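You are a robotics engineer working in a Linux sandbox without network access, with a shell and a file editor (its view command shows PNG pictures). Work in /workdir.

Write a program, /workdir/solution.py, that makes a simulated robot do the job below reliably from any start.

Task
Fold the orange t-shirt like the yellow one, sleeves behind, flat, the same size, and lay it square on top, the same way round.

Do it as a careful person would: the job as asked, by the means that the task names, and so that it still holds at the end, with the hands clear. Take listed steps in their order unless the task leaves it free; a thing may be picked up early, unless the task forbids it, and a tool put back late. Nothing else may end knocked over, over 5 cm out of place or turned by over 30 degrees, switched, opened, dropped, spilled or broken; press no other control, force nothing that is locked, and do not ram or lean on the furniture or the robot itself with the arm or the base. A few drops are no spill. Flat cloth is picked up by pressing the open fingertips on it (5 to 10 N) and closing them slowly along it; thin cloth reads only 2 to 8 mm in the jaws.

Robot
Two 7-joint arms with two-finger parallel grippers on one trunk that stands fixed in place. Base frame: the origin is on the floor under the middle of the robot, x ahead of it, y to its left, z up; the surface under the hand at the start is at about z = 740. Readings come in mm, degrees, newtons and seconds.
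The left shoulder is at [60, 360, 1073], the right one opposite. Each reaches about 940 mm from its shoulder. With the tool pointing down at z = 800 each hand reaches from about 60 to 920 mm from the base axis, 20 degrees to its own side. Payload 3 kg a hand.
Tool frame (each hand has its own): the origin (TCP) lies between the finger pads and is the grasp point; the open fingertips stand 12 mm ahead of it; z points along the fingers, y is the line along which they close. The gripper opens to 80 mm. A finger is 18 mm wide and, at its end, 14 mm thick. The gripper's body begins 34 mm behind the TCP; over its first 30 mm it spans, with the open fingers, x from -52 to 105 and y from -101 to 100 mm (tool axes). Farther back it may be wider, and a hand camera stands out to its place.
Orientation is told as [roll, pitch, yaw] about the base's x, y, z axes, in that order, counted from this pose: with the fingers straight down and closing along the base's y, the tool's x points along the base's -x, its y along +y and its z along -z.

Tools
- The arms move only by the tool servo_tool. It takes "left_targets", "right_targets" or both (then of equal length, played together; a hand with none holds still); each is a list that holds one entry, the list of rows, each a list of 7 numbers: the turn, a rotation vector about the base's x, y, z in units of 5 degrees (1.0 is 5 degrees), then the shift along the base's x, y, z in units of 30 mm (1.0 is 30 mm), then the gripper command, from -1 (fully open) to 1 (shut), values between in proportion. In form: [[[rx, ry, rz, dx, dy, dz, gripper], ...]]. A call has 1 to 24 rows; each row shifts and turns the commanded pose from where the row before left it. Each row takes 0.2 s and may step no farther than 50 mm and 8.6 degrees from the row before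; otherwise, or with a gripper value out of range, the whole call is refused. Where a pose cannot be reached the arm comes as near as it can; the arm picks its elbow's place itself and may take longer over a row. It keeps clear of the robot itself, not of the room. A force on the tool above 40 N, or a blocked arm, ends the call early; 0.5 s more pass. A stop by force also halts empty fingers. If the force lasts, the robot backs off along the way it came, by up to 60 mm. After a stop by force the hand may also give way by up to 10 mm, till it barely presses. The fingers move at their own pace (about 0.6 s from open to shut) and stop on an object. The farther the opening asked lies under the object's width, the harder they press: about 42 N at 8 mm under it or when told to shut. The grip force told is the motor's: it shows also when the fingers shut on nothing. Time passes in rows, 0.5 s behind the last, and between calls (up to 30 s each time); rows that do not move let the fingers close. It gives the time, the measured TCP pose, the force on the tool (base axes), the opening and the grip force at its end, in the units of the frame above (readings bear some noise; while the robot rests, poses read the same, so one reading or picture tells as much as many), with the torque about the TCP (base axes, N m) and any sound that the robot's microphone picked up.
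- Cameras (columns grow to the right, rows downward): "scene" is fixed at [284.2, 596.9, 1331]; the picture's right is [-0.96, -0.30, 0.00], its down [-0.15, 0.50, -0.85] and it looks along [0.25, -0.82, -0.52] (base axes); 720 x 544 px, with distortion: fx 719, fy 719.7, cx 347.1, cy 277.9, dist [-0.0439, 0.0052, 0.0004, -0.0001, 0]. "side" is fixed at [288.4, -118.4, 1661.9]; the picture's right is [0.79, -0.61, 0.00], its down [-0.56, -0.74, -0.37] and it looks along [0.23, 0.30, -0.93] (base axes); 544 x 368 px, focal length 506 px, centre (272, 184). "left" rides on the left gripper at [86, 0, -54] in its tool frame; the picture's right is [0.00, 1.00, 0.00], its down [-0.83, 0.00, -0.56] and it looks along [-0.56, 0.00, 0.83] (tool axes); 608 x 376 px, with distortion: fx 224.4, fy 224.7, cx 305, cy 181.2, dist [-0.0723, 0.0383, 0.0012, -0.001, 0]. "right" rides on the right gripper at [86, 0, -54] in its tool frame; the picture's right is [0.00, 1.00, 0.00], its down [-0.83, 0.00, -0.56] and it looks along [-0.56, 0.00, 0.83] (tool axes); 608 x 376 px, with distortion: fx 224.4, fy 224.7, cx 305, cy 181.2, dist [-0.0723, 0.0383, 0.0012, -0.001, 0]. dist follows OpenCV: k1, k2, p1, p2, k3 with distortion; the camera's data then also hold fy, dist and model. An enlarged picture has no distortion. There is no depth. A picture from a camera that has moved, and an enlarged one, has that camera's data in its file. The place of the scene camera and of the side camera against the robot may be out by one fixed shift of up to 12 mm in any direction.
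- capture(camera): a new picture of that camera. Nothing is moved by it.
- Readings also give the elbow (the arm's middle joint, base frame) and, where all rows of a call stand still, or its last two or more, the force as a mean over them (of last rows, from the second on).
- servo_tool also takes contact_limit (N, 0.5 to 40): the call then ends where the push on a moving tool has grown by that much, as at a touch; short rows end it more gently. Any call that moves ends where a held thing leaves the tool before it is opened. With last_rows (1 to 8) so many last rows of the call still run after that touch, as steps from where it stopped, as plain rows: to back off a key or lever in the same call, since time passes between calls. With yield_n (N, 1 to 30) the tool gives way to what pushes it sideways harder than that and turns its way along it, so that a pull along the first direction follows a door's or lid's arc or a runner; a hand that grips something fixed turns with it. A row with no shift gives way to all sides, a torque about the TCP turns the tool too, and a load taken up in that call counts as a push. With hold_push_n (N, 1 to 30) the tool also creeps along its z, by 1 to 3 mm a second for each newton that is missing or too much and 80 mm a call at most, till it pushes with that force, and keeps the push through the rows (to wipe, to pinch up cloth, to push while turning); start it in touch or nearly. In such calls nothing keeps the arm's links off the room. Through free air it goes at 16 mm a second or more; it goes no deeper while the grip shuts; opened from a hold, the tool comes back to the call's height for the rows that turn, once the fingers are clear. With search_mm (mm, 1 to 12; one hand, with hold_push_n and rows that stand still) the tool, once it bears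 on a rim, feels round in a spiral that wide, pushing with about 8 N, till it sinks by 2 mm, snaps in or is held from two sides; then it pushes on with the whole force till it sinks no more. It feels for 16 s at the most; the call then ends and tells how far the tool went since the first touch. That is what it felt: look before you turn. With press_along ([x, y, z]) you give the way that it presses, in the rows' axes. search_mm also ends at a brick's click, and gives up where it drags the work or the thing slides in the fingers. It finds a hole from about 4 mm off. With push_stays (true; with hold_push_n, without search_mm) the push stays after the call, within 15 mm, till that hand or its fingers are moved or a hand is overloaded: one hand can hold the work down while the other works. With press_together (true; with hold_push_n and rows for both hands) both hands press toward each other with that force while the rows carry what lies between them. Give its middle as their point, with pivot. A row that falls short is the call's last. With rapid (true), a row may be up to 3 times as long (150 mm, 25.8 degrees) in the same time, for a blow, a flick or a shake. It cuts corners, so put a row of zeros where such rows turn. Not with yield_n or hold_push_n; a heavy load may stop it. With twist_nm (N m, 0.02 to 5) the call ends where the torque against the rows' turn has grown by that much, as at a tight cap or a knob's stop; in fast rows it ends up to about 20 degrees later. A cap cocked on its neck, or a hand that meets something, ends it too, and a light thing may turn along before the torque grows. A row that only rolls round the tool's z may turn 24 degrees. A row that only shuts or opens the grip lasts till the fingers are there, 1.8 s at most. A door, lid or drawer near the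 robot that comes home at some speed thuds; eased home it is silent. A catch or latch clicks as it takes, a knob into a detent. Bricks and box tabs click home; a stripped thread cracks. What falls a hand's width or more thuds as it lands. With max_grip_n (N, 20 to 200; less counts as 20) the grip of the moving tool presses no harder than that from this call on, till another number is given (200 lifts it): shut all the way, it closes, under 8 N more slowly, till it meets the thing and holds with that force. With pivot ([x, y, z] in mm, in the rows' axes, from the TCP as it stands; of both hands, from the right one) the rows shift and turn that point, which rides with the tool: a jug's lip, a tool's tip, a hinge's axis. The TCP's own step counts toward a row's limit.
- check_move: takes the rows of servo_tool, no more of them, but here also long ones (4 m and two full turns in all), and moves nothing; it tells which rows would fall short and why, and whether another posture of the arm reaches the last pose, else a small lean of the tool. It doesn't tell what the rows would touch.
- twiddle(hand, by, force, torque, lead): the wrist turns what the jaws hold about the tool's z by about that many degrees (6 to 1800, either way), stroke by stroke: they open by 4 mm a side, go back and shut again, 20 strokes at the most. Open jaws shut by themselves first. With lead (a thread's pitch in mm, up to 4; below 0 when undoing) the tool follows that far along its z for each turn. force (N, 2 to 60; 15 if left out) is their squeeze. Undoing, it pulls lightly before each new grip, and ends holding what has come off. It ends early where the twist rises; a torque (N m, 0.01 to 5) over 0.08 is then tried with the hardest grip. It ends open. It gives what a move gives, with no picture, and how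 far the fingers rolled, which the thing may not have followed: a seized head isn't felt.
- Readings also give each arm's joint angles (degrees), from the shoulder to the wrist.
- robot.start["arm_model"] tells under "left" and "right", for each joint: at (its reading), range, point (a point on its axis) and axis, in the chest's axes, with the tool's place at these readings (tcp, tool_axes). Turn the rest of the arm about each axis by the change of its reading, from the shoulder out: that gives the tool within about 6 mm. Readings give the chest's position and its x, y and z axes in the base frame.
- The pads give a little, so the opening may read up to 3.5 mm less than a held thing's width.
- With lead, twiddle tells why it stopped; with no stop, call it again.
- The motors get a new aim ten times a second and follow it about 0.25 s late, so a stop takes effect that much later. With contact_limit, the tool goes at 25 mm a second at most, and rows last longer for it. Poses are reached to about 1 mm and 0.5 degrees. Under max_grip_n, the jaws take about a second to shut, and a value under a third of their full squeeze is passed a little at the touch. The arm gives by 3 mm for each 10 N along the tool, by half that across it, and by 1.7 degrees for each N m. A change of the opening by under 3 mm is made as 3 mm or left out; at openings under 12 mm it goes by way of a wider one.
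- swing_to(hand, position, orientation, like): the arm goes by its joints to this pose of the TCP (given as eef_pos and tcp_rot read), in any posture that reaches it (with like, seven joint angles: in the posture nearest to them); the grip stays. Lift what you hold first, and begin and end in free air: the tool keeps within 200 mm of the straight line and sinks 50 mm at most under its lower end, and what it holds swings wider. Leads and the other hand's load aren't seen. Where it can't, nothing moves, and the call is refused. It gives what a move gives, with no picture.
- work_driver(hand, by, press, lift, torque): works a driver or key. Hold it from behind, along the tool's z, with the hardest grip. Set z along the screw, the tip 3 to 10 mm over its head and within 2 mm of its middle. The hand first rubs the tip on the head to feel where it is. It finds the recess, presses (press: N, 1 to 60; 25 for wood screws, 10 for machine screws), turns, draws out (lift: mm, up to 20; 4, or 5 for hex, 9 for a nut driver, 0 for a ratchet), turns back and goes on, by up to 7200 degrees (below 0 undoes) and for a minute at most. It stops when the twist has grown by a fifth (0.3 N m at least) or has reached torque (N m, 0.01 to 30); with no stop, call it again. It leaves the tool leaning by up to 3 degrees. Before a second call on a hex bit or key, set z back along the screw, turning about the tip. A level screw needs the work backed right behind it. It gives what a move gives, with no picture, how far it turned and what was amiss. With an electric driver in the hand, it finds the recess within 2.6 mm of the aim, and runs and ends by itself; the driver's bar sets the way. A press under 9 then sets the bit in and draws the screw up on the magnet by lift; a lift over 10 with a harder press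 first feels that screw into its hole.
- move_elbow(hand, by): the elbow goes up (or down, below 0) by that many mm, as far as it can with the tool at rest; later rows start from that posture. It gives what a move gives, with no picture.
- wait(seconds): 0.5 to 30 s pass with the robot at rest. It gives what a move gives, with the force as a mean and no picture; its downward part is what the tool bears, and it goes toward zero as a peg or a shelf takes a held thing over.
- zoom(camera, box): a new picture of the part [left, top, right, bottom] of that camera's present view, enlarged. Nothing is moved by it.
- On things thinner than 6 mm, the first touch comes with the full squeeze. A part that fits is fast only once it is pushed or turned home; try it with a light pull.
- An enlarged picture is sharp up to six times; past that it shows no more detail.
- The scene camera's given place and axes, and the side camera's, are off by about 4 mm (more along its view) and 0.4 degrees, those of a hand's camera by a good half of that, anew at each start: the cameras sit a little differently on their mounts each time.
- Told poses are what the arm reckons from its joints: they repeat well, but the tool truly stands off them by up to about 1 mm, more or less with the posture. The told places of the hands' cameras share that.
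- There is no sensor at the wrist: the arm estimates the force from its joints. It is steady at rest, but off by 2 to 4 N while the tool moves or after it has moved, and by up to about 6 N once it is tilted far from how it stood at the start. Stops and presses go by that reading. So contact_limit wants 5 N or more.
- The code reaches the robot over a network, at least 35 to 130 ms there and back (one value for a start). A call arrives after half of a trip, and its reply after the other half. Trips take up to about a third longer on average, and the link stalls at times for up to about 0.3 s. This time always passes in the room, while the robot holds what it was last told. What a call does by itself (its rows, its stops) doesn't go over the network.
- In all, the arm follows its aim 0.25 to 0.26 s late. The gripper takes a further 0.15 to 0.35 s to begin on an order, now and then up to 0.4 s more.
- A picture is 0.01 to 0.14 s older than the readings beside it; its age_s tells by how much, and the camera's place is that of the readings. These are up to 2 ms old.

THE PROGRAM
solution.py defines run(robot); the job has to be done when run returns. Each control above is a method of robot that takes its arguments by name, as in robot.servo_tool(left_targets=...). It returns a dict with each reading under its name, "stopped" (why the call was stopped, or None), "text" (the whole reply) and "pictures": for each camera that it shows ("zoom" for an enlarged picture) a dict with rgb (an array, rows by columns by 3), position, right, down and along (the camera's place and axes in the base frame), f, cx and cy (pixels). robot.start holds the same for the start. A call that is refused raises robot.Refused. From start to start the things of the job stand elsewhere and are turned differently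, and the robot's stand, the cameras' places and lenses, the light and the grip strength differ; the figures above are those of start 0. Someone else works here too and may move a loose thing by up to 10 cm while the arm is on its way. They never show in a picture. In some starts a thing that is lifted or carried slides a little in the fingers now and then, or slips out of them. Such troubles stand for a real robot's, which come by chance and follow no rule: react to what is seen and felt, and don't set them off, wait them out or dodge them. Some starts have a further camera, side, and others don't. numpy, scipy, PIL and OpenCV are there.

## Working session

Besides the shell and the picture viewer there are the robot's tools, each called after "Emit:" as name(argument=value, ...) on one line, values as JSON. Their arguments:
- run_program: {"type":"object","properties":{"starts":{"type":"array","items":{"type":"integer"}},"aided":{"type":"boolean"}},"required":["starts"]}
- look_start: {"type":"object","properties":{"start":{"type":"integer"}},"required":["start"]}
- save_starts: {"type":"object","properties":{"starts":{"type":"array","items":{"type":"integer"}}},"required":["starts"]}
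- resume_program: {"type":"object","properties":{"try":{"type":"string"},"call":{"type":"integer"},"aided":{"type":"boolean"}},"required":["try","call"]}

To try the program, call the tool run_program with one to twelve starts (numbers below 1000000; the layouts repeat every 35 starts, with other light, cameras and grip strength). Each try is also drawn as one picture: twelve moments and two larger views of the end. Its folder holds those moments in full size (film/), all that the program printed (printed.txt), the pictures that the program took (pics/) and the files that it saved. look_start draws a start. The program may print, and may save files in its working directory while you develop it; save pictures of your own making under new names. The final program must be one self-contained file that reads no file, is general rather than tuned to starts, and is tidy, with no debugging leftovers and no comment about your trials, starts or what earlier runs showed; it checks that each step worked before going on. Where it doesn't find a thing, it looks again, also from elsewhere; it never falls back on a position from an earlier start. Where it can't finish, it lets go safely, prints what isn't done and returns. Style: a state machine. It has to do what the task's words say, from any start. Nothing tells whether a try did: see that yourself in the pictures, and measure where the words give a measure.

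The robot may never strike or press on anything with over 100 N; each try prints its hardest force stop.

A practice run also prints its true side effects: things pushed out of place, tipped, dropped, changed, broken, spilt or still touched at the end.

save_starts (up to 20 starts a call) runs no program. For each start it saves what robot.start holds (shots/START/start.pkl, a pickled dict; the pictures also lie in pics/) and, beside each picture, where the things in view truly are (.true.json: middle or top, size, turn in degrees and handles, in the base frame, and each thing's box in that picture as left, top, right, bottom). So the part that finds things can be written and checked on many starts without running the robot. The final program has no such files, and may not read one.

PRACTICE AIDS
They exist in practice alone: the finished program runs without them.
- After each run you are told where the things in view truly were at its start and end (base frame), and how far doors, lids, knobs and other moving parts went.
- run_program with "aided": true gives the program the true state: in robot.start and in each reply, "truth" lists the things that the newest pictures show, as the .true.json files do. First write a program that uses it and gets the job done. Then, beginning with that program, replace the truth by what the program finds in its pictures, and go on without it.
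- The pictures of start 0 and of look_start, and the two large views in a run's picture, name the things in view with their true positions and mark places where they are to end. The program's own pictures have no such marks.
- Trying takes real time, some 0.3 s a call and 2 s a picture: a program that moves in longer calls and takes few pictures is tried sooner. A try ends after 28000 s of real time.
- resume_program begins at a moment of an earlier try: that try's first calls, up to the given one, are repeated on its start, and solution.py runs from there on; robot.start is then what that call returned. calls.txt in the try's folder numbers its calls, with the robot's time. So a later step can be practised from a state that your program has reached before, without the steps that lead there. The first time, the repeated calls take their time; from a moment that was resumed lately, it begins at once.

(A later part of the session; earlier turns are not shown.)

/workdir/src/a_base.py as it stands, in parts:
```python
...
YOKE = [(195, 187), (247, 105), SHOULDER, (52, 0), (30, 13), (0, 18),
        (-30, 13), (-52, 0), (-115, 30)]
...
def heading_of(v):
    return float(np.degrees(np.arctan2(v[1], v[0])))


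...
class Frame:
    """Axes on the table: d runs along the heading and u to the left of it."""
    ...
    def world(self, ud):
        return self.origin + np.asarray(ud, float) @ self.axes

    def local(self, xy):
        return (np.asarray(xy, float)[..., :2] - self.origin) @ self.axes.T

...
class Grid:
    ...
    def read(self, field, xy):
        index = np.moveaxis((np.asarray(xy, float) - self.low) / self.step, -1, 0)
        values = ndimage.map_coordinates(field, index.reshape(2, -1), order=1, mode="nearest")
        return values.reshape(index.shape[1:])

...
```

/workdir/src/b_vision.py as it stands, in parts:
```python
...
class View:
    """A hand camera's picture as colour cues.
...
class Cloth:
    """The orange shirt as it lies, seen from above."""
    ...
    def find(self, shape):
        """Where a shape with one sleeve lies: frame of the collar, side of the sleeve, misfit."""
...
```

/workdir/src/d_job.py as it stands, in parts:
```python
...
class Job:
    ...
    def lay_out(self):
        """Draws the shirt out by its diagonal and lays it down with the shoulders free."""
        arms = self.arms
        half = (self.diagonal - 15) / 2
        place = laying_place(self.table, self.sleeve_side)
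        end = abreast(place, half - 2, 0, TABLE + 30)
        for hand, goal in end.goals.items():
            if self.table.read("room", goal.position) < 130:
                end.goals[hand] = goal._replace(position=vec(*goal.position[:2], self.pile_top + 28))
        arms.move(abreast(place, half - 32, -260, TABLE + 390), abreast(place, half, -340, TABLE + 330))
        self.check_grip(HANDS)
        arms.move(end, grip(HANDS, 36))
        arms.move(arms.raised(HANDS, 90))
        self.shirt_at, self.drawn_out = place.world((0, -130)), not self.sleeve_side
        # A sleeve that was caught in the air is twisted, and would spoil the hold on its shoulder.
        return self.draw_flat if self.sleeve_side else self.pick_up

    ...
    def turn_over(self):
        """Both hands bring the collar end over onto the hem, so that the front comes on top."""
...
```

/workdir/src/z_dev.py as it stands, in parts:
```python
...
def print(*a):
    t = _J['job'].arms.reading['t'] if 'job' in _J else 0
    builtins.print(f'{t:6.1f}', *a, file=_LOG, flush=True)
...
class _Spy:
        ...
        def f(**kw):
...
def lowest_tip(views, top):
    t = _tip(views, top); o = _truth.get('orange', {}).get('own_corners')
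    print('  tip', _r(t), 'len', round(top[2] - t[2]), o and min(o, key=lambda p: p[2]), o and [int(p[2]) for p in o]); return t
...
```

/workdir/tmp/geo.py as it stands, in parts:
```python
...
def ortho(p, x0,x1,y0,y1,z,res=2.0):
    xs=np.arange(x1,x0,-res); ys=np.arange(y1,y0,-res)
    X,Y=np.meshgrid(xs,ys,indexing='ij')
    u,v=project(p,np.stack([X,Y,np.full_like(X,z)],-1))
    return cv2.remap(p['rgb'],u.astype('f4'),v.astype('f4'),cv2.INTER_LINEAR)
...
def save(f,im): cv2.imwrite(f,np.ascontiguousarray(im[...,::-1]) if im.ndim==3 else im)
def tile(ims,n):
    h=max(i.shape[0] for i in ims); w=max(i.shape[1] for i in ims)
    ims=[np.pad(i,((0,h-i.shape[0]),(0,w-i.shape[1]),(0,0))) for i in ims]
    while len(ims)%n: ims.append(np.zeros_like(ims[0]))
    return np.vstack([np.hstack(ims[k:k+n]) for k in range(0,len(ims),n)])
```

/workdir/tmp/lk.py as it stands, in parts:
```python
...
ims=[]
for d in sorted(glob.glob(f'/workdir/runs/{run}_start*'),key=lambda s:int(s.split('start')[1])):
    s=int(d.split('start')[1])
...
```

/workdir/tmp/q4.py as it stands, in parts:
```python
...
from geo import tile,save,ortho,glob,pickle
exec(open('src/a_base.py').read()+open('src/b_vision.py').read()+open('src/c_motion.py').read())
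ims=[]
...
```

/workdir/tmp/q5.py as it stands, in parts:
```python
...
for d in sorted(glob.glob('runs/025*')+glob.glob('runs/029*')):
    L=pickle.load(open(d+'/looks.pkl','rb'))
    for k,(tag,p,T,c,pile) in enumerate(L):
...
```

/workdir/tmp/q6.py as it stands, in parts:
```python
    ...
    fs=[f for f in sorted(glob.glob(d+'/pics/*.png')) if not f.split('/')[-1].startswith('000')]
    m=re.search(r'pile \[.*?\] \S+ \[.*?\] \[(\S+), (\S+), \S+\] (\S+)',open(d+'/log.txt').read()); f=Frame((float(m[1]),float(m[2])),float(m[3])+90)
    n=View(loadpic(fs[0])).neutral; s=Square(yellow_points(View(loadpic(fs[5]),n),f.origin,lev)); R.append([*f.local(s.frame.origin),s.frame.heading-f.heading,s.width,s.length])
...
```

View /workdir/tmp/a.png

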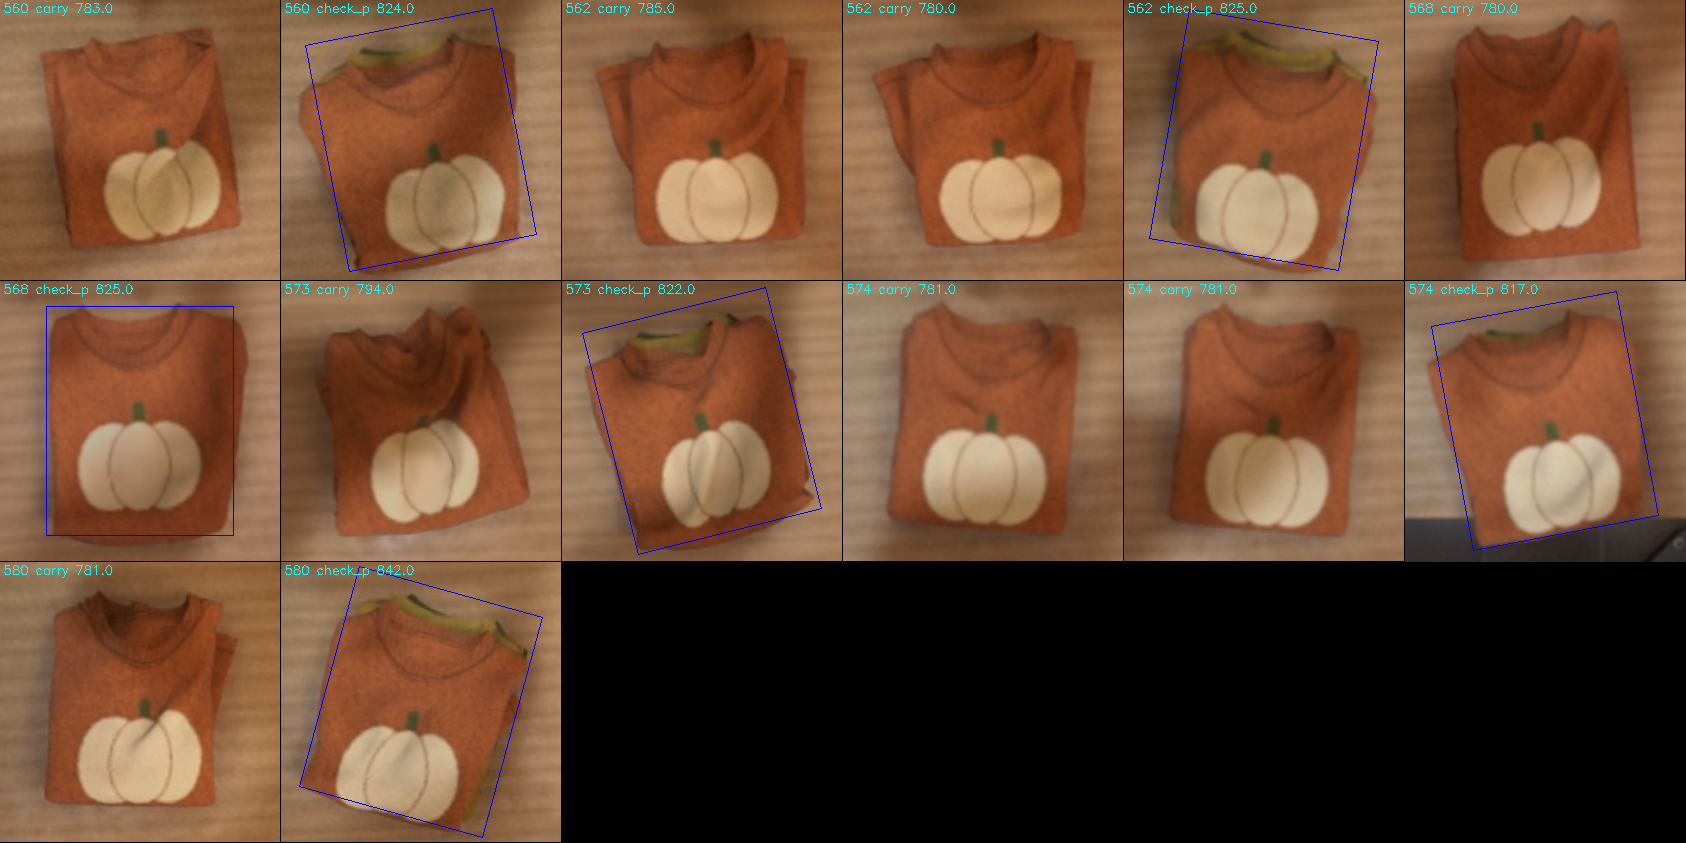

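```bash
cd /workdir && head -c 600 runs/031_start560/calls.txt; cat > tmp/to.py <<'E'
import sys,re; sys.path.insert(0,'/workdir/tmp')
from geo import *
exec(open('src/a_base.py').read()+open('src/b_vision.py').read()+open('src/c_motion.py').read())
for run in sys.argv[1:]:
  for d in sorted(glob.glob(f'runs/{run}_start*')):
    try: L=pickle.load(open(d+'/looks.pkl','rb'))
    except Exception: continue
    tags=[l[0] for l in L]
    if 'carry' not in tags: continue
    i=tags.index('carry')
    log=open(d+'/log.txt').read()
    m=re.search(r'state: turn_over.*?pinch call (\d+) l(\[.*?\]) F\S+ w(\S+).*? r(\[.*?\]) F\S+ w(\S+)',log,re.S)
    l,r=np.array(eval(m.group(2))),np.array(eval(m.group(4)))
    h=heading_of((l-r)[:2])-90; F=Frame((l+r)/2,h)
    out=[]
    for (tag,p,T,c,pile),z in ((L[i-1],746),(L[i],754)):
        C=Cloth(View(p),np.array(c,float),z); q=F.local(C.points); hc=F.local(np.array(T['own_corners']))
        k=[k for k in T if 'edge' in k or 'collar' in k or 'neck' in k]
        out.append((q[:,1].min(),q[:,1].max(),hc[:2,1].mean(),F.local(np.array(T[k[0]]))[1] if k else 0))
    (a0,a1,ah,ac),(b0,b1,bh,bc)=out
    print(d[5:], 'strip near %.0f far %.0f hemc %.0f neck %.0f | packet near %.0f far %.0f hemc %.0f neck %.0f | hem moved %.0f T %.0f  neck-hem %.0f'%(a0,a1,ah,ac,b0,b1,bh,bc,bh-ah,b1-b0,bc-bh),'w',m.group(3),m.group(5),'x',int((l+r)[0]/2))
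E
python tmp/to.py 029 031
```

```text
1 1.4 s servo_tool
2 2.9 s swing_to
3 4.5 s swing_to
4 5.9 s servo_tool
5 6.0 s capture
6 6.1 s capture
7 7.4 s servo_tool
8 7.5 s capture
9 7.6 s capture
10 11.2 s servo_tool
11 11.2 s capture
12 13.8 s servo_tool
13 18.4 s servo_tool
14 20.7 s servo_tool
15 21.8 s servo_tool
16 24.3 s servo_tool
17 24.4 s capture
18 26.3 s servo_tool
19 26.4 s capture
20 30.1 s servo_tool
21 31.3 s servo_tool
22 31.4 s capture
23 33.0 s servo_tool
24 35.9 s servo_tool
25 37.3 s servo_tool
26 42.0 s servo_tool
27 42.8 s servo_tool
28 42.8 s capture
29 44.9 s servo_tool
30 44.9 s capture
31 47.1 s servo_tool
3029_start527 strip near -31 far 409 hemc 394 neck -15 | packet near 42 far 277 hemc 226 neck 257 | hem moved -167 T 235  neck-hem 31 w 1.9 3.4 x 413
029_start530 strip near -27 far 403 hemc 392 neck -17 | packet near 205 far 435 hemc 386 neck 413 | hem moved -6 T 230  neck-hem 27 w 6.0 1.6 x 259
029_start533 strip near -28 far 407 hemc 400 neck -20 | packet near 185 far 406 hemc 364 neck 401 | hem moved -36 T 221  neck-hem 38 w 3.5 4.6 x 274
029_start534 strip near -29 far 414 hemc 407 neck -11 | packet near 194 far 429 hemc 384 neck 413 | hem moved -23 T 235  neck-hem 29 w 1.9 4.3 x 268
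029_start538 strip near -28 far 409 hemc 404 neck -13 | packet near 185 far 421 hemc 373 neck 405 | hem moved -31 T 236  neck-hem 33 w 2.4 3.4 x 264
029_start539 strip near -29 far 389 hemc 385 neck -21 | packet near 138 far 356 hemc 328 neck 349 | hem moved -57 T 217  neck-hem 21 w 3.6 4.0 x 401
029_start545 strip near -37 far 379 hemc 362 neck -26 | packet near 46 far 252 hemc 245 neck 234 | hem moved -118 T 206  neck-hem -11 w 3.2 3.0 x 526
029_start551 strip near -46 far 366 hemc 341 neck -28 | packet near -29 far 179 hemc 148 neck 176 | hem moved -194 T 208  neck-hem 28 w 3.8 2.2 x 565
029_start552 strip near -30 far 415 hemc 400 neck -16 | packet near 134 far 351 hemc 327 neck 344 | hem moved -74 T 216  neck-hem 18 w 2.2 3.4 x 366
029_start553 strip near -39 far 348 hemc 333 neck -32 | packet near 28 far 248 hemc 237 neck 202 | hem moved -95 T 220  neck-hem -35 w 4.5 1.8 x 569
031_start560 strip near -39 far 401 hemc 396 neck -18 | packet near 161 far 366 hemc 362 neck 360 | hem moved -34 T 205  neck-hem -2 w 3.1 7.6 x 342
031_start562 strip near -34 far 394 hemc 391 neck -20 | packet near 61 far 265 hemc 243 neck 257 | hem moved -147 T 204  neck-hem 13 w 2.9 3.6 x 395
031_start565 strip near -50 far 391 hemc 384 neck -31 | packet near 184 far 413 hemc 366 neck 391 | hem moved -18 T 228  neck-hem 25 w 4.8 3.5 x 264
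031_start568 strip near -32 far 415 hemc 401 neck -15 | packet near 186 far 421 hemc 364 neck 409 | hem moved -37 T 235  neck-hem 45 w 5.6 3.6 x 281
031_start569 strip near -30 far 408 hemc 395 neck -18 | packet near 200 far 425 hemc 370 neck 414 | hem moved -24 T 225  neck-hem 44 w 2.6 5.0 x 266
031_start573 strip near -29 far 399 hemc 389 neck -12 | packet near 144 far 359 hemc 330 neck 332 | hem moved -59 T 215  neck-hem 2 w 1.9 3.4 x 303
031_start574 strip near -29 far 410 hemc 403 neck -13 | packet near 117 far 335 hemc 314 neck 326 | hem moved -89 T 218  neck-hem 12 w 2.0 3.4 x 404
031_start580 strip near -36 far 395 hemc 383 neck -25 | packet near 70 far 281 hemc 257 neck 268 | hem moved -126 T 211  neck-hem 11 w 2.0 5.6 x 494
031_start583 strip near -37 far 411 hemc 394 neck -22 | packet near 90 far 320 hemc 285 neck 308 | hem moved -108 T 229  neck-hem 23 w 2.1 7.3 x 432
031_start586 strip near -53 far 348 hemc 338 neck -34 | packet near 40 far 226 hemc 211 neck 152 | hem moved -127 T 186  neck-hem -60 w 7.0 5.2 x 534
031_start587 strip near -30 far 409 hemc 400 neck -14 | packet near 156 far 377 hemc 354 neck 358 | hem moved -46 T 221  neck-hem 4 w 2.2 4.0 x 368
031_start588 strip near -54 far 359 hemc 330 neck -40 | packet near 48 far 236 hemc 215 neck 148 | hem moved -115 T 188  neck-hem -66 w 7.0 5.9 x 541
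```

```bash
cd /workdir && ls runs/031_start580/film/ && grep -v '!!' runs/031_start580/log.txt | grep -n "state: carry" -A12 | head -24 | cut -c1-200; grep '!!' runs/031_start580/log.txt | head -3 | cut -c1-400; python tmp/lk.py 031 check_flat,fold_sides,turn_over,carry 6 2.2 290 "0,6" "[560,562,573]"
```

```text
00_0s.png
01_24s.png
02_42s.png
03_72s.png
04_107s.png
05_132s.png
06_165s.png
07_196s.png
08_253s.png
09_325s.png
10_384s.png
11_474s.png
31: 189.7 state: carry
32- 192.6   look carry call 97 area 22156   top 781.0
33- 192.6   packet [177, 210] 0.95 -3.2
34- 195.7   pile [651, 382] -15.3 [190, 228, 781] [650.0, 381.0, 771.0] -106.0
35- 208.3   pinch call 111 l[583, 110, 761] F7.0 w7.2 q[16, 36, 9, 120, 44, 22, -111] r[575, -44, 754] F6.7 w2.0 q[7, 42, 23, 119, 22, 12, -84]
36- 220.2 state: check_pile
37- 223.6   look check_pile call 118 area 23904   top 842.0
38- 223.6   packet [200, 203] 0.91 -15.9
39- 223.6 edges beyond the pile's: [  7. -29.   4.   5.]
40- 223.6 state: take_off
41- 234.7   pinch call 124 l[689, 423, 805] F7.6 w7.2 q[10, 38, -16, 108, 17, 36, -17]
42- 236.6 state: take_corner
43- 246.6   tip [644, 1, 1024] len 366 [684.0, -26.0, 1023.0] [1023, 1041, 1368, 1205]
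 205.6 !! 109 ['stopped in row 1 (right hand): the force on the tool passed its limit at 40 N (the readings are from after the stop); the commanded pose is now the me'] ([583, 110, 762], [16, 36, 9, 120, 44, 22, -111]) ([575, -44, 755], [7, 42, 23, 119, 22, 12, -84])
```

View /workdir/tmp/a.png

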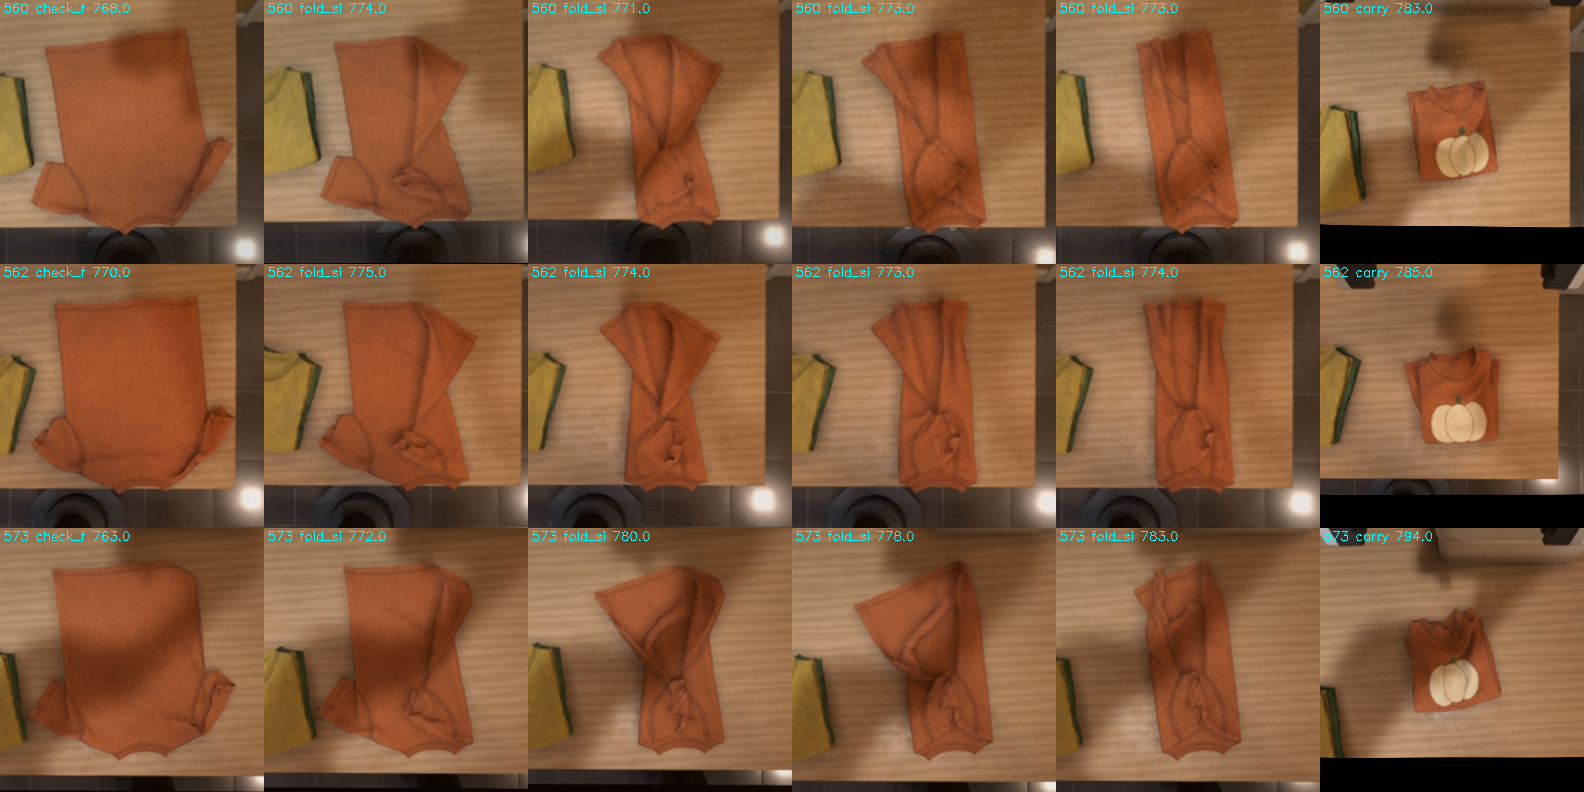

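```bash
cd /workdir && cat > tmp/rv.py <<'E'
import sys,re; sys.path.insert(0,'/workdir/tmp')
from geo import *
exec(open('src/a_base.py').read()+open('src/b_vision.py').read()+open('src/c_motion.py').read())
run=sys.argv[1]; skip=int(sys.argv[2]); ims=[]; R=300; res=2.9
only=eval(sys.argv[3]) if len(sys.argv)>3 else None
for d in sorted(glob.glob(f'runs/{run}_start*')):
    s=int(d.split('start')[1])
    if only and s not in only: continue
    L=pickle.load(open(d+'/looks.pkl','rb'))
    for tag,p,T,c,pile in [l for l in L if l[0] in('pick_up','draw_flat')][skip:]:
        o=ortho(p,c[0]-R,c[0]+R,c[1]-R,c[1]+R,748,res); o=np.uint8(np.clip(o*(150/max(60,np.percentile(o[...,0],60))),0,255)).copy()
        C=Cloth(View(p),np.array(c,float),748); f,sd,m=C.find(YOKE)
        px=lambda q:((np.array(c[:2])+R-np.asarray(q)[...,:2])[...,::-1]/res).astype('i4')
        if m<6: cv2.polylines(o,[px(f.world(np.array(YOKE)*(sd,1)))],False,(0,255,0) if m<4 else (255,255,0))
        for k,q in enumerate(T.get('own_corners',[])): cv2.circle(o,tuple(px(q).tolist()),3,(0,0,255) if k<2 else (255,255,255),-1)
        cv2.putText(o,f'{s} {tag[:4]} {m:.1f} {"up" if C.face_up else ""}',(3,12),0,.42,(0,255,255)); ims.append(o)
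save('tmp/a.png',tile(ims,8))
E
python tmp/rv.py 031 2
```

```text
(no output)
```

View /workdir/tmp/a.png

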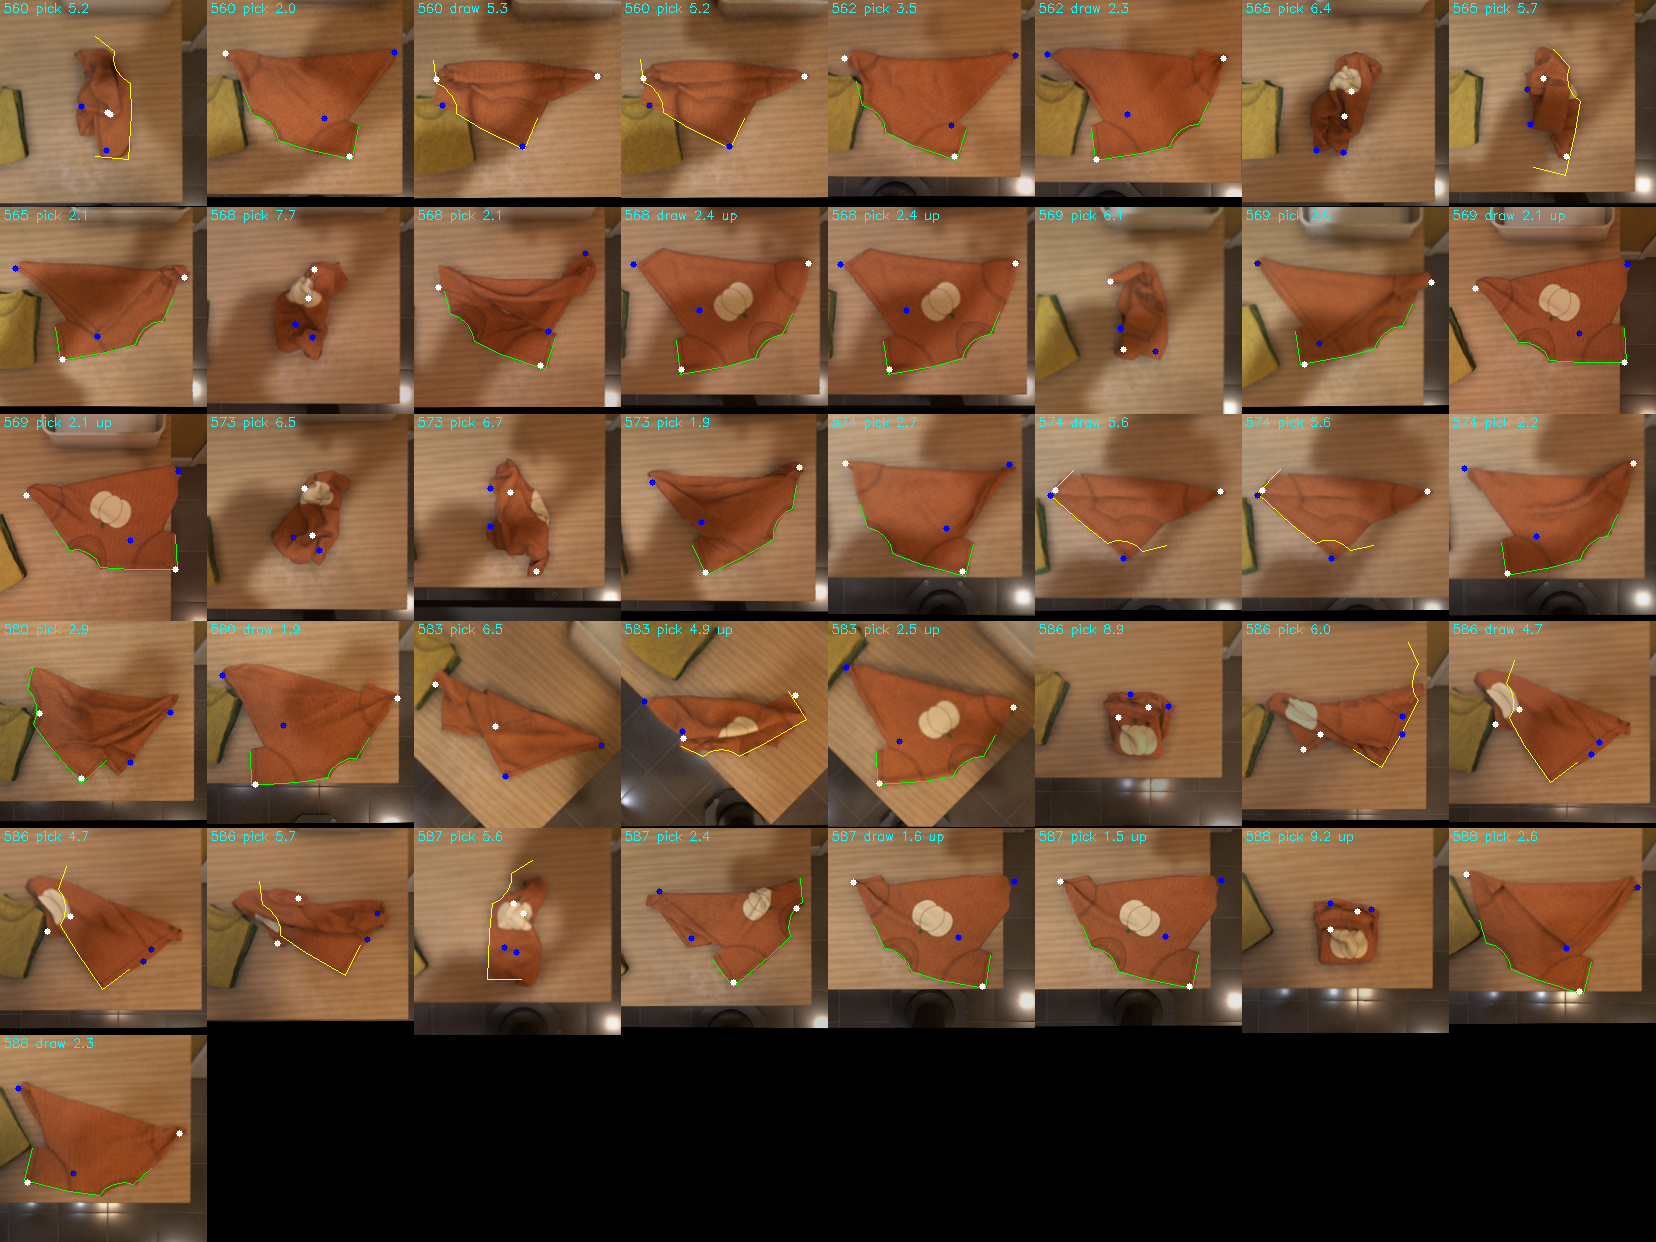

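```bash
cd /workdir && for s in 560 565 568 573 587 586 588; do echo == $s; grep -v '!!' runs/031_start$s/log.txt | awk '$1>215 || ($1>185 && (/tip/))' | grep -E "tip |trouble|take_off|change_h|lay_out|pinch" | cut -c1-130 | head -17; done; grep '!!' runs/031_start588/log.txt | head -3 | cut -c1-330
```

```text
== 560
 221.3   pinch call 125 l[522, 305, 803] F5.2 w7.6 q[-6, 18, 11, 143, -10, 19, 14]
 232.2   tip [559, 10, 1060] len 330 [577.0, 35.0, 1068.0] [1068, 1111, 1345, 1365]
 246.5   tip [558, 11, 1061] len 330 [579.0, 36.0, 1068.0] [1068, 1112, 1345, 1365]
 258.7   tip [557, 11, 1063] len 327 [577.0, 34.0, 1068.0] [1068, 1111, 1345, 1365]
 263.6 state: change_hands
 277.8   tip [565, 48, 986] len 405 [492.0, 68.0, 996.0] [1294, 1302, 996, 1013]
 283.1 state: change_hands
 295.9   tip [587, -35, 1006] len 384 [575.0, -39.0, 1006.0] [1006, 1007, 1190, 1216]
 301.2 state: change_hands
 314.6   tip [530, 35, 989] len 402 [578.0, -31.0, 1025.0] [1368, 1331, 1025, 1056]
 321.6 state: change_hands
 357.7   pinch call 199 r[622, -77, 757] F9.8 w4.2 q[45, 44, -18, 106, 24, 33, 92]
 371.4   tip [591, 30, 1060] len 330 [584.0, 32.0, 1060.0] [1099, 1192, 1189, 1060]
 375.9 state: change_hands
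 388.7   tip [581, -35, 907] len 483 [581.0, -41.0, 909.0] [1076, 909, 952, 1391]
 393.0 state: lay_out
 422.8   pinch call 235 r[434, -90, 755] F6.5 w2.5 q[-9, 34, 36, 138, -56, 23, 0]
== 565
 232.9   pinch call 131 l[459, 143, 761] F8.2 w6.0 q[42, 26, -11, 139, 85, 23, -138] r[464, -12, 756] F5.2 w3.6 q[8, 37, 31, 134, 
 248.8 state: take_off
 250.5   look take_off call 140 area 39756 up  top 821.0
 261.2   pinch call 146 l[474, 398, 804] F7.5 w6.8 q[3, 13, -7, 153, 5, 14, -8]
 273.3   tip [555, 5, 1057] len 333 [599.0, 87.0, 1052.0] [1052, 1070, 1311, 1153]
 284.7   tip [558, 7, 1057] len 333 [600.0, 86.0, 1052.0] [1052, 1070, 1311, 1153]
 295.7   tip [558, 7, 1057] len 333 [600.0, 87.0, 1052.0] [1052, 1070, 1311, 1153]
 301.7 trouble: the hanging tip was missed
 335.0   pinch call 188 r[498, 195, 757] F9.2 w6.1 q[35, 56, 21, 84, -26, 44, 2]
 347.3   tip [573, 10, 1042] len 348 [559.0, -59.0, 1048.0] [1266, 1163, 1048, 1159]
 359.5   tip [564, 10, 1040] len 351 [551.0, -59.0, 1045.0] [1267, 1161, 1045, 1160]
 373.1   tip [564, 7, 1040] len 351 [551.0, -61.0, 1044.0] [1267, 1160, 1044, 1160]
 379.2 trouble: the hanging tip was missed
 410.9   pinch call 231 r[480, 29, 758] F8.8 w6.2 q[60, 37, -16, 119, 23, 26, 106]
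 423.7   tip [507, -40, 1048] len 342 [512.0, -40.0, 1048.0] [1048, 1130, 1258, 1176]
 428.0 state: change_hands
 440.3   tip [546, 24, 880] len 510 [549.0, 2.0, 885.0] [1364, 1084, 885, 1071]
== 568
 219.8 state: take_off
 221.6   look take_off call 121 area 42396 up  top 825.0
 229.1   pinch call 127 l[432, 450, 804] F2.8 w6.9 q[-10, 10, -3, 158, 1, 12, -14]
 241.0   tip [567, -25, 1076] len 315 [580.0, 9.0, 1090.0] [1090, 1105, 1375, 1302]
 253.6   tip [564, -24, 1076] len 315 [581.0, 9.0, 1090.0] [1090, 1105, 1375, 1302]
 265.2   tip [558, -34, 1078] len 312 [578.0, 8.0, 1090.0] [1090, 1105, 1375, 1302]
 271.3 trouble: the hanging tip was missed
 304.0   pinch call 169 r[524, 140, 757] F6.7 w4.6 q[33, 51, 16, 92, -20, 39, -3]
 317.6   tip [539, -4, 1095] len 294 [511.0, -58.0, 1101.0] [1164, 1101, 1102, 1202]
 322.8 state: change_hands
 335.8   tip [528, -31, 940] len 450 [497.0, -78.0, 950.0] [950, 1042, 1348, 977]
 340.9 state: lay_out
 371.0   pinch call 204 r[359, -26, 754] F10.8 w3.3 q[39, 26, 6, 144, -16, 11, -10]
 383.4   tip [571, -13, 891] len 498 [575.0, -12.0, 883.0] [1037, 883, 1022, 1387]
 387.7 state: lay_out
 431.4   pinch call 239 r[302, 188, 755] F7.1 w3.3 q[-66, -57, 131, 109, 62, 46, 108]
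 445.1   tip [540, -12, 892] len 498 [542.0, -15.0, 881.0] [881, 1039, 1385, 926]
== 573
 226.8 state: take_off
 228.5   look take_off call 122 area 38332 up  top 822.0
 240.3   pinch call 129 l[354, 398, 801] F2.7 w6.8 q[-12, 2, 4, 171, -3, 11, -5]
 251.5   tip [585, 11, 1070] len 321 [602.0, 45.0, 1073.0] [1073, 1106, 1333, 1158]
 263.9   tip [581, 11, 1071] len 321 [602.0, 46.0, 1073.0] [1073, 1106, 1333, 1158]
 276.3   tip [583, 15, 1071] len 321 [602.0, 46.0, 1073.0] [1073, 1105, 1333, 1158]
 282.8 trouble: the hanging tip was missed
 316.2   pinch call 172 r[438, 127, 757] F12.6 w2.2 q[12, 52, 41, 107, -52, 41, 28]
 328.7   tip [572, -21, 986] len 405 [554.0, -83.0, 980.0] [1285, 1142, 980, 1141]
 340.4   tip [576, -30, 985] len 405 [559.0, -88.0, 981.0] [1284, 1140, 981, 1141]
 357.3   tip [577, -23, 985] len 405 [557.0, -93.0, 982.0] [1282, 1137, 982, 1139]
 365.2 trouble: the hanging tip was missed
 393.9   pinch call 216 r[384, -70, 758] F8.6 w3.1 q[-91, -32, 143, 142, 59, 21, 72]
 406.7   tip [521, -26, 1000] len 390 [509.0, -53.0, 1037.0] [1037, 1149, 1287, 1062]
 412.2 state: change_hands
 424.9   tip [557, 11, 954] len 438 [559.0, 12.0, 949.0] [1361, 1157, 949, 1076]
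 430.6 state: lay_out
== 587
 233.0 state: take_off
 234.7   look take_off call 128 area 36404 up  top 819.0
 241.9   pinch call 134 l[461, 400, 806] F6.2 w8.4 q[-6, 12, 0, 155, 0, 14, -6]
 253.0   tip [553, -26, 1075] len 318 [574.0, 5.0, 1094.0] [1094, 1108, 1320, 1340]
 264.9   tip [553, -27, 1075] len 318 [575.0, 6.0, 1093.0] [1093, 1107, 1319, 1340]
 276.8   tip [552, -29, 1075] len 318 [574.0, 6.0, 1093.0] [1093, 1107, 1320, 1340]
 283.7 trouble: the hanging tip was missed
 312.8   pinch call 176 r[583, 80, 758] F7.6 w4.2 q[24, 52, 19, 91, -23, 41, -26]
 326.5   tip [512, -29, 1061] len 330 [520.0, -49.0, 1056.0] [1095, 1056, 1305, 1235]
 338.0   tip [504, -6, 1061] len 330 [519.0, -53.0, 1055.0] [1095, 1055, 1303, 1225]
 351.1   tip [504, -17, 1060] len 330 [516.0, -52.0, 1054.0] [1093, 1054, 1299, 1222]
 356.6 state: change_hands
 369.5   tip [551, 9, 934] len 459 [557.0, -2.0, 937.0] [1187, 1345, 1021, 937]
 374.6 state: lay_out
 399.0   pinch call 228 l[398, -23, 755] F9.0 w2.6 q[40, 31, 7, 132, -12, 18, 7]
 410.3   tip [620, 27, 879] len 513 [620.0, 18.0, 878.0] [878, 1026, 1385, 919]
 414.5 state: lay_out
== 586
 220.6   tip [670, -6, 950] len 441 [665.0, -118.0, 987.0] [1196, 1263, 1025, 987]
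 225.7 state: change_hands
 240.1   tip [650, -48, 986] len 405 [623.0, -118.0, 1029.0] [1056, 1029, 1168, 1291]
 247.9 state: change_hands
 262.3   tip [666, 65, 972] len 420 [645.0, -57.0, 1017.0] [1259, 1382, 1087, 1017]
 267.3 state: change_hands
 280.9   tip [640, -40, 958] len 432 [577.0, -21.0, 1009.0] [1014, 1009, 1195, 1253]
 285.5 state: lay_out
 310.9   pinch call 172 r[867, -227, 757] F5.6 w3.8 q[6, 77, 0, 44, 28, 53, -85]
 324.8   tip [623, 33, 923] len 468 [708.0, -16.0, 985.0] [1249, 1303, 1019, 985]
 330.8 state: lay_out
 373.0   pinch call 207 r[746, -161, 756] F8.0 w6.1 q[-9, 61, 33, 81, -39, 49, 63]
 385.3   tip [634, -47, 931] len 459 [742.0, -12.0, 999.0] [1285, 1327, 1024, 999]
 389.5 state: change_hands
 403.5   tip [654, 3, 953] len 438 [688.0, 5.0, 970.0] [970, 1000, 1214, 1203]
 409.9 state: lay_out
 440.9   pinch call 242 r[820, -166, 756] F8.7 w6.1 q[-3, 76, 35, 51, -36, 61, -51]
== 588
 226.5   tip [701, 32, 908] len 483 [683.0, 75.0, 901.0] [1111, 1379, 1080, 901]
 235.2 state: change_hands
 255.9   tip [715, -19, 922] len 459 [716.0, -24.0, 919.0] [1082, 919, 958, 1405]
 259.9 state: lay_out
 289.0   pinch call 162 r[534, -74, 755] F5.5 w3.4 q[20, 35, 9, 124, -16, 22, -31]
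 301.8   tip [718, -42, 894] len 495 [721.0, -31.0, 883.0] [883, 1043, 1387, 919]
 305.9 state: lay_out
 334.6   pinch call 189 l[581, 119, 754] F7.9 w3.4 q[18, 36, 6, 120, -10, 23, -41] r[670, -156, 755] F6.7 w4.2 q[16, 44, 3, 104, -
 357.8   pinch call 200 r[611, -220, 755] F9.1 w3.4 q[21, 36, -6, 121, 9, 23, 7]
 372.1   pinch call 208 l[600, 218, 754] F7.7 w2.8 q[17, 35, -2, 123, 3, 22, 13]
 390.6   pinch call 218 r[859, -103, 758] F7.5 w3.9 q[10, 81, 26, 41, -54, 50, 69]
 407.9   pinch call 226 l[856, 102, 757] F4.3 w3.9 q[27, 78, -14, 44, -8, 43, 59]
 426.5   pinch call 237 l[540, 72, 758] F8.4 w7.3 q[9, 36, 22, 125, 48, 13, -112] r[537, -69, 758] F9.2 w4.8 q[-32, 59, 49, 124, -
 464.8   pinch call 259 l[582, 44, 762] F7.1 w4.8 q[29, 39, 2, 114, 5, 24, -56] r[604, -103, 760] F6.0 w6.7 q[-35, 64, 53, 114, -4
 240.7 !! 130 ['left hand out of reach, approached as far as the arm can: row 8 (row 8: joint 1 at its end (1 is at the shoulder); short by 24.0 mm and 2.0 degrees)'] ([662, 15, 1372], [164, -40, -92, 57, -53, 89, -56]) ([479, -206, 1016], [-18, -26, 37, 158, 101, 36, -113])
 244.0 !! 131 ['left hand out of reach, approached as far as the arm can: row 1 (row 1: joint 1 at its end (1 is at the shoulder); short by 21.0 mm and 2.0 degrees)'] ([662, 15, 1374], [164, -40, -92, 57, -53, 89, -55]) ([483, -204, 1015], [-19, -25, 37, 157, 101, 36, -114])
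 244.7 !! 132 ['left hand out of reach, approached as far as the arm can: row 1 (row 1: joint 1 at its end (1 is at the shoulder); short by 21.0 mm and 2.0 degrees)'] ([661, 14, 1375], [164, -40, -92, 57, -53, 89, -55]) ([483, -204, 1015], [-18, -25, 37, 157, 100, 35, -112])
```

```bash
cd /workdir && grep -h " body " runs/029_start*/log.txt runs/031_start*/log.txt | python -c "
import sys,re,numpy as np
for l in sys.stdin:
    m=re.search(r'body (\[.*?\]) (\S+) (\[.*?\]) collar (\S+) plan (\[.*?\]) (\S+)',l)
    a,b=np.array(eval(m.group(1))),np.array(eval(m.group(5)));h=np.radians(float(m.group(6)));d=a-b
    print(b,m.group(6),'du %.0f dd %.0f dh %.1f'%(d@[-np.sin(h),np.cos(h)],d@[np.cos(h),np.sin(h)],float(m.group(2))-float(m.group(6))),m.group(3),m.group(4))
"; python tmp/pl.py 031
```

```text
[330 -20] 5.0 du 11 dd -3 dh 0.2 [2.2 5.2 7. ] 4.4
[ 380 -290] 5.0 du 3 dd 1 dh 0.5 [2.5 5.9 8. ] 3.9
[240  80] 0.0 du 13 dd -2 dh -0.4 [ 1.7  4.4 10.4] 5.2
[250  50] 0.0 du -4 dd -5 dh 1.2 [ 2.5  8.6 10.5] 6.4
[240  30] 0.0 du -12 dd 7 dh 3.1 [ 1.2  2.5 13.8] 4.5
[240   0] 0.0 du 8 dd -7 dh -1.9 [ 2.7  6.8 10.6] 8.7
[380 120] -5.0 du 6 dd -15 dh 0.0 [ 2.2  5.5 10. ] 11.8
[460  50] -5.0 du -5 dd -9 dh 1.4 [2.8 5.4 7. ] 5.2
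[400  70] -25.0 du -2 dd -10 dh 0.0 [3.8 7.1 8.6] 6.0
[480   0] 0.0 du 7 dd -6 dh -1.1 [ 3.   5.  10.8] 9.2
[340   0] 0.0 du 0 dd -2 dh 1.2 [2.2 3.3 7.7] 4.9
[480   0] 0.0 du 3 dd -3 dh -0.1 [3.6 7.8 7.9] 10.3
[320 -40] 10.0 du 3 dd -14 dh -2.0 [ 2.8  9.4 10.8] 6.7
[ 370 -290] 5.0 du 12 dd -13 dh -1.8 [ 2.6  8.  11. ] 9.1
[ 370 -290] 5.0 du 6 dd -8 dh -1.2 [2.8 4.8 7.3] 10.4
[240  80] 0.0 du -2 dd -5 dh 0.8 [3.  5.7 7.8] 6.3
[250  70] 0.0 du -8 dd 3 dh 2.4 [ 2.7  4.7 17.8] 2.3
[240  20] 5.0 du 0 dd -4 dh 2.3 [2.5 5.1 9.5] 5.6
[250  50] 0.0 du 1 dd 5 dh 3.7 [ 3.5  6.9 28.6] 6.1
[380 120] -5.0 du -5 dd -1 dh 1.6 [2.7 5.6 6.9] 3.2
[460  50] -5.0 du 5 dd -4 dh 0.6 [2.1 8.1 9.4] 7.3
[460  50] -5.0 du -5 dd -12 dh -0.4 [3.3 5.4 9.1] 22.7
[400  90] -30.0 du 3 dd -3 dh -1.3 [2.5 6.6 8.5] 3.1
[480   0] 0.0 du 6 dd -8 dh -0.8 [ 2.  10.1 11.5] 9.7
[340   0] 0.0 du 1 dd -3 dh -0.1 [ 1.9  6.  10.3] 5.0
[480   0] 0.0 du -6 dd 3 dh 2.4 [2.4 4.8 9.2] 5.7
[480   0] 0.0 du -1 dd 4 dh 0.7 [1.3 2.8 5.4] 7.7
560 lay[710.  40.] 0.0 lay[720.  10.] 0.0 fold [330. -30.] 5.0 hang [550.   0.]
562 lay[ 710. -190.] 0.0 lay[ 730. -220.] 0.0 fold [ 380. -280.] 5.0 hang [ 540. -150.]
565 lay[620. 150.] 0.0 lay[640. 110.] 0.0 fold [240.  70.] 5.0 hang [550.  20.]
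568 lay[600.  80.] 0.0 lay[600.  60.] 0.0 fold [250.  60.] 0.0 hang [550.   0.]
569 lay[630.  90.] 0.0 lay[640.  50.] 0.0 fold [240.  20.] 5.0 hang [550.   0.]
573 lay[600.  40.] 0.0 lay[600.  20.] 0.0 fold [250.  40.] 0.0 hang [550.   0.]
574 lay[680.  90.] 0.0 lay[680.  70.] 0.0 fold [380. 120.] -5.0 hang [550.   0.]
580 lay[770.  80.] -5.0 lay[790.  60.] -5.0 fold [460.  60.] -5.0 hang [640.   0.]
583 lay[660.  50.] 20.0 lay[680. -70.] -20.0 fold [400.  90.] -30.0 hang [550.   0.]
586 lay[790.  10.] -15.0 lay[820. -10.] 5.0 fold [480.   0.] 0.0 hang [660.   0.]
587 lay[630.  40.] 0.0 lay[630.  20.] 0.0 fold [340.   0.] 0.0 hang [550.   0.]
588 lay[800.  20.] -10.0 lay[820.   0.] 0.0 fold [480.   0.] 0.0 hang [660.   0.]
```

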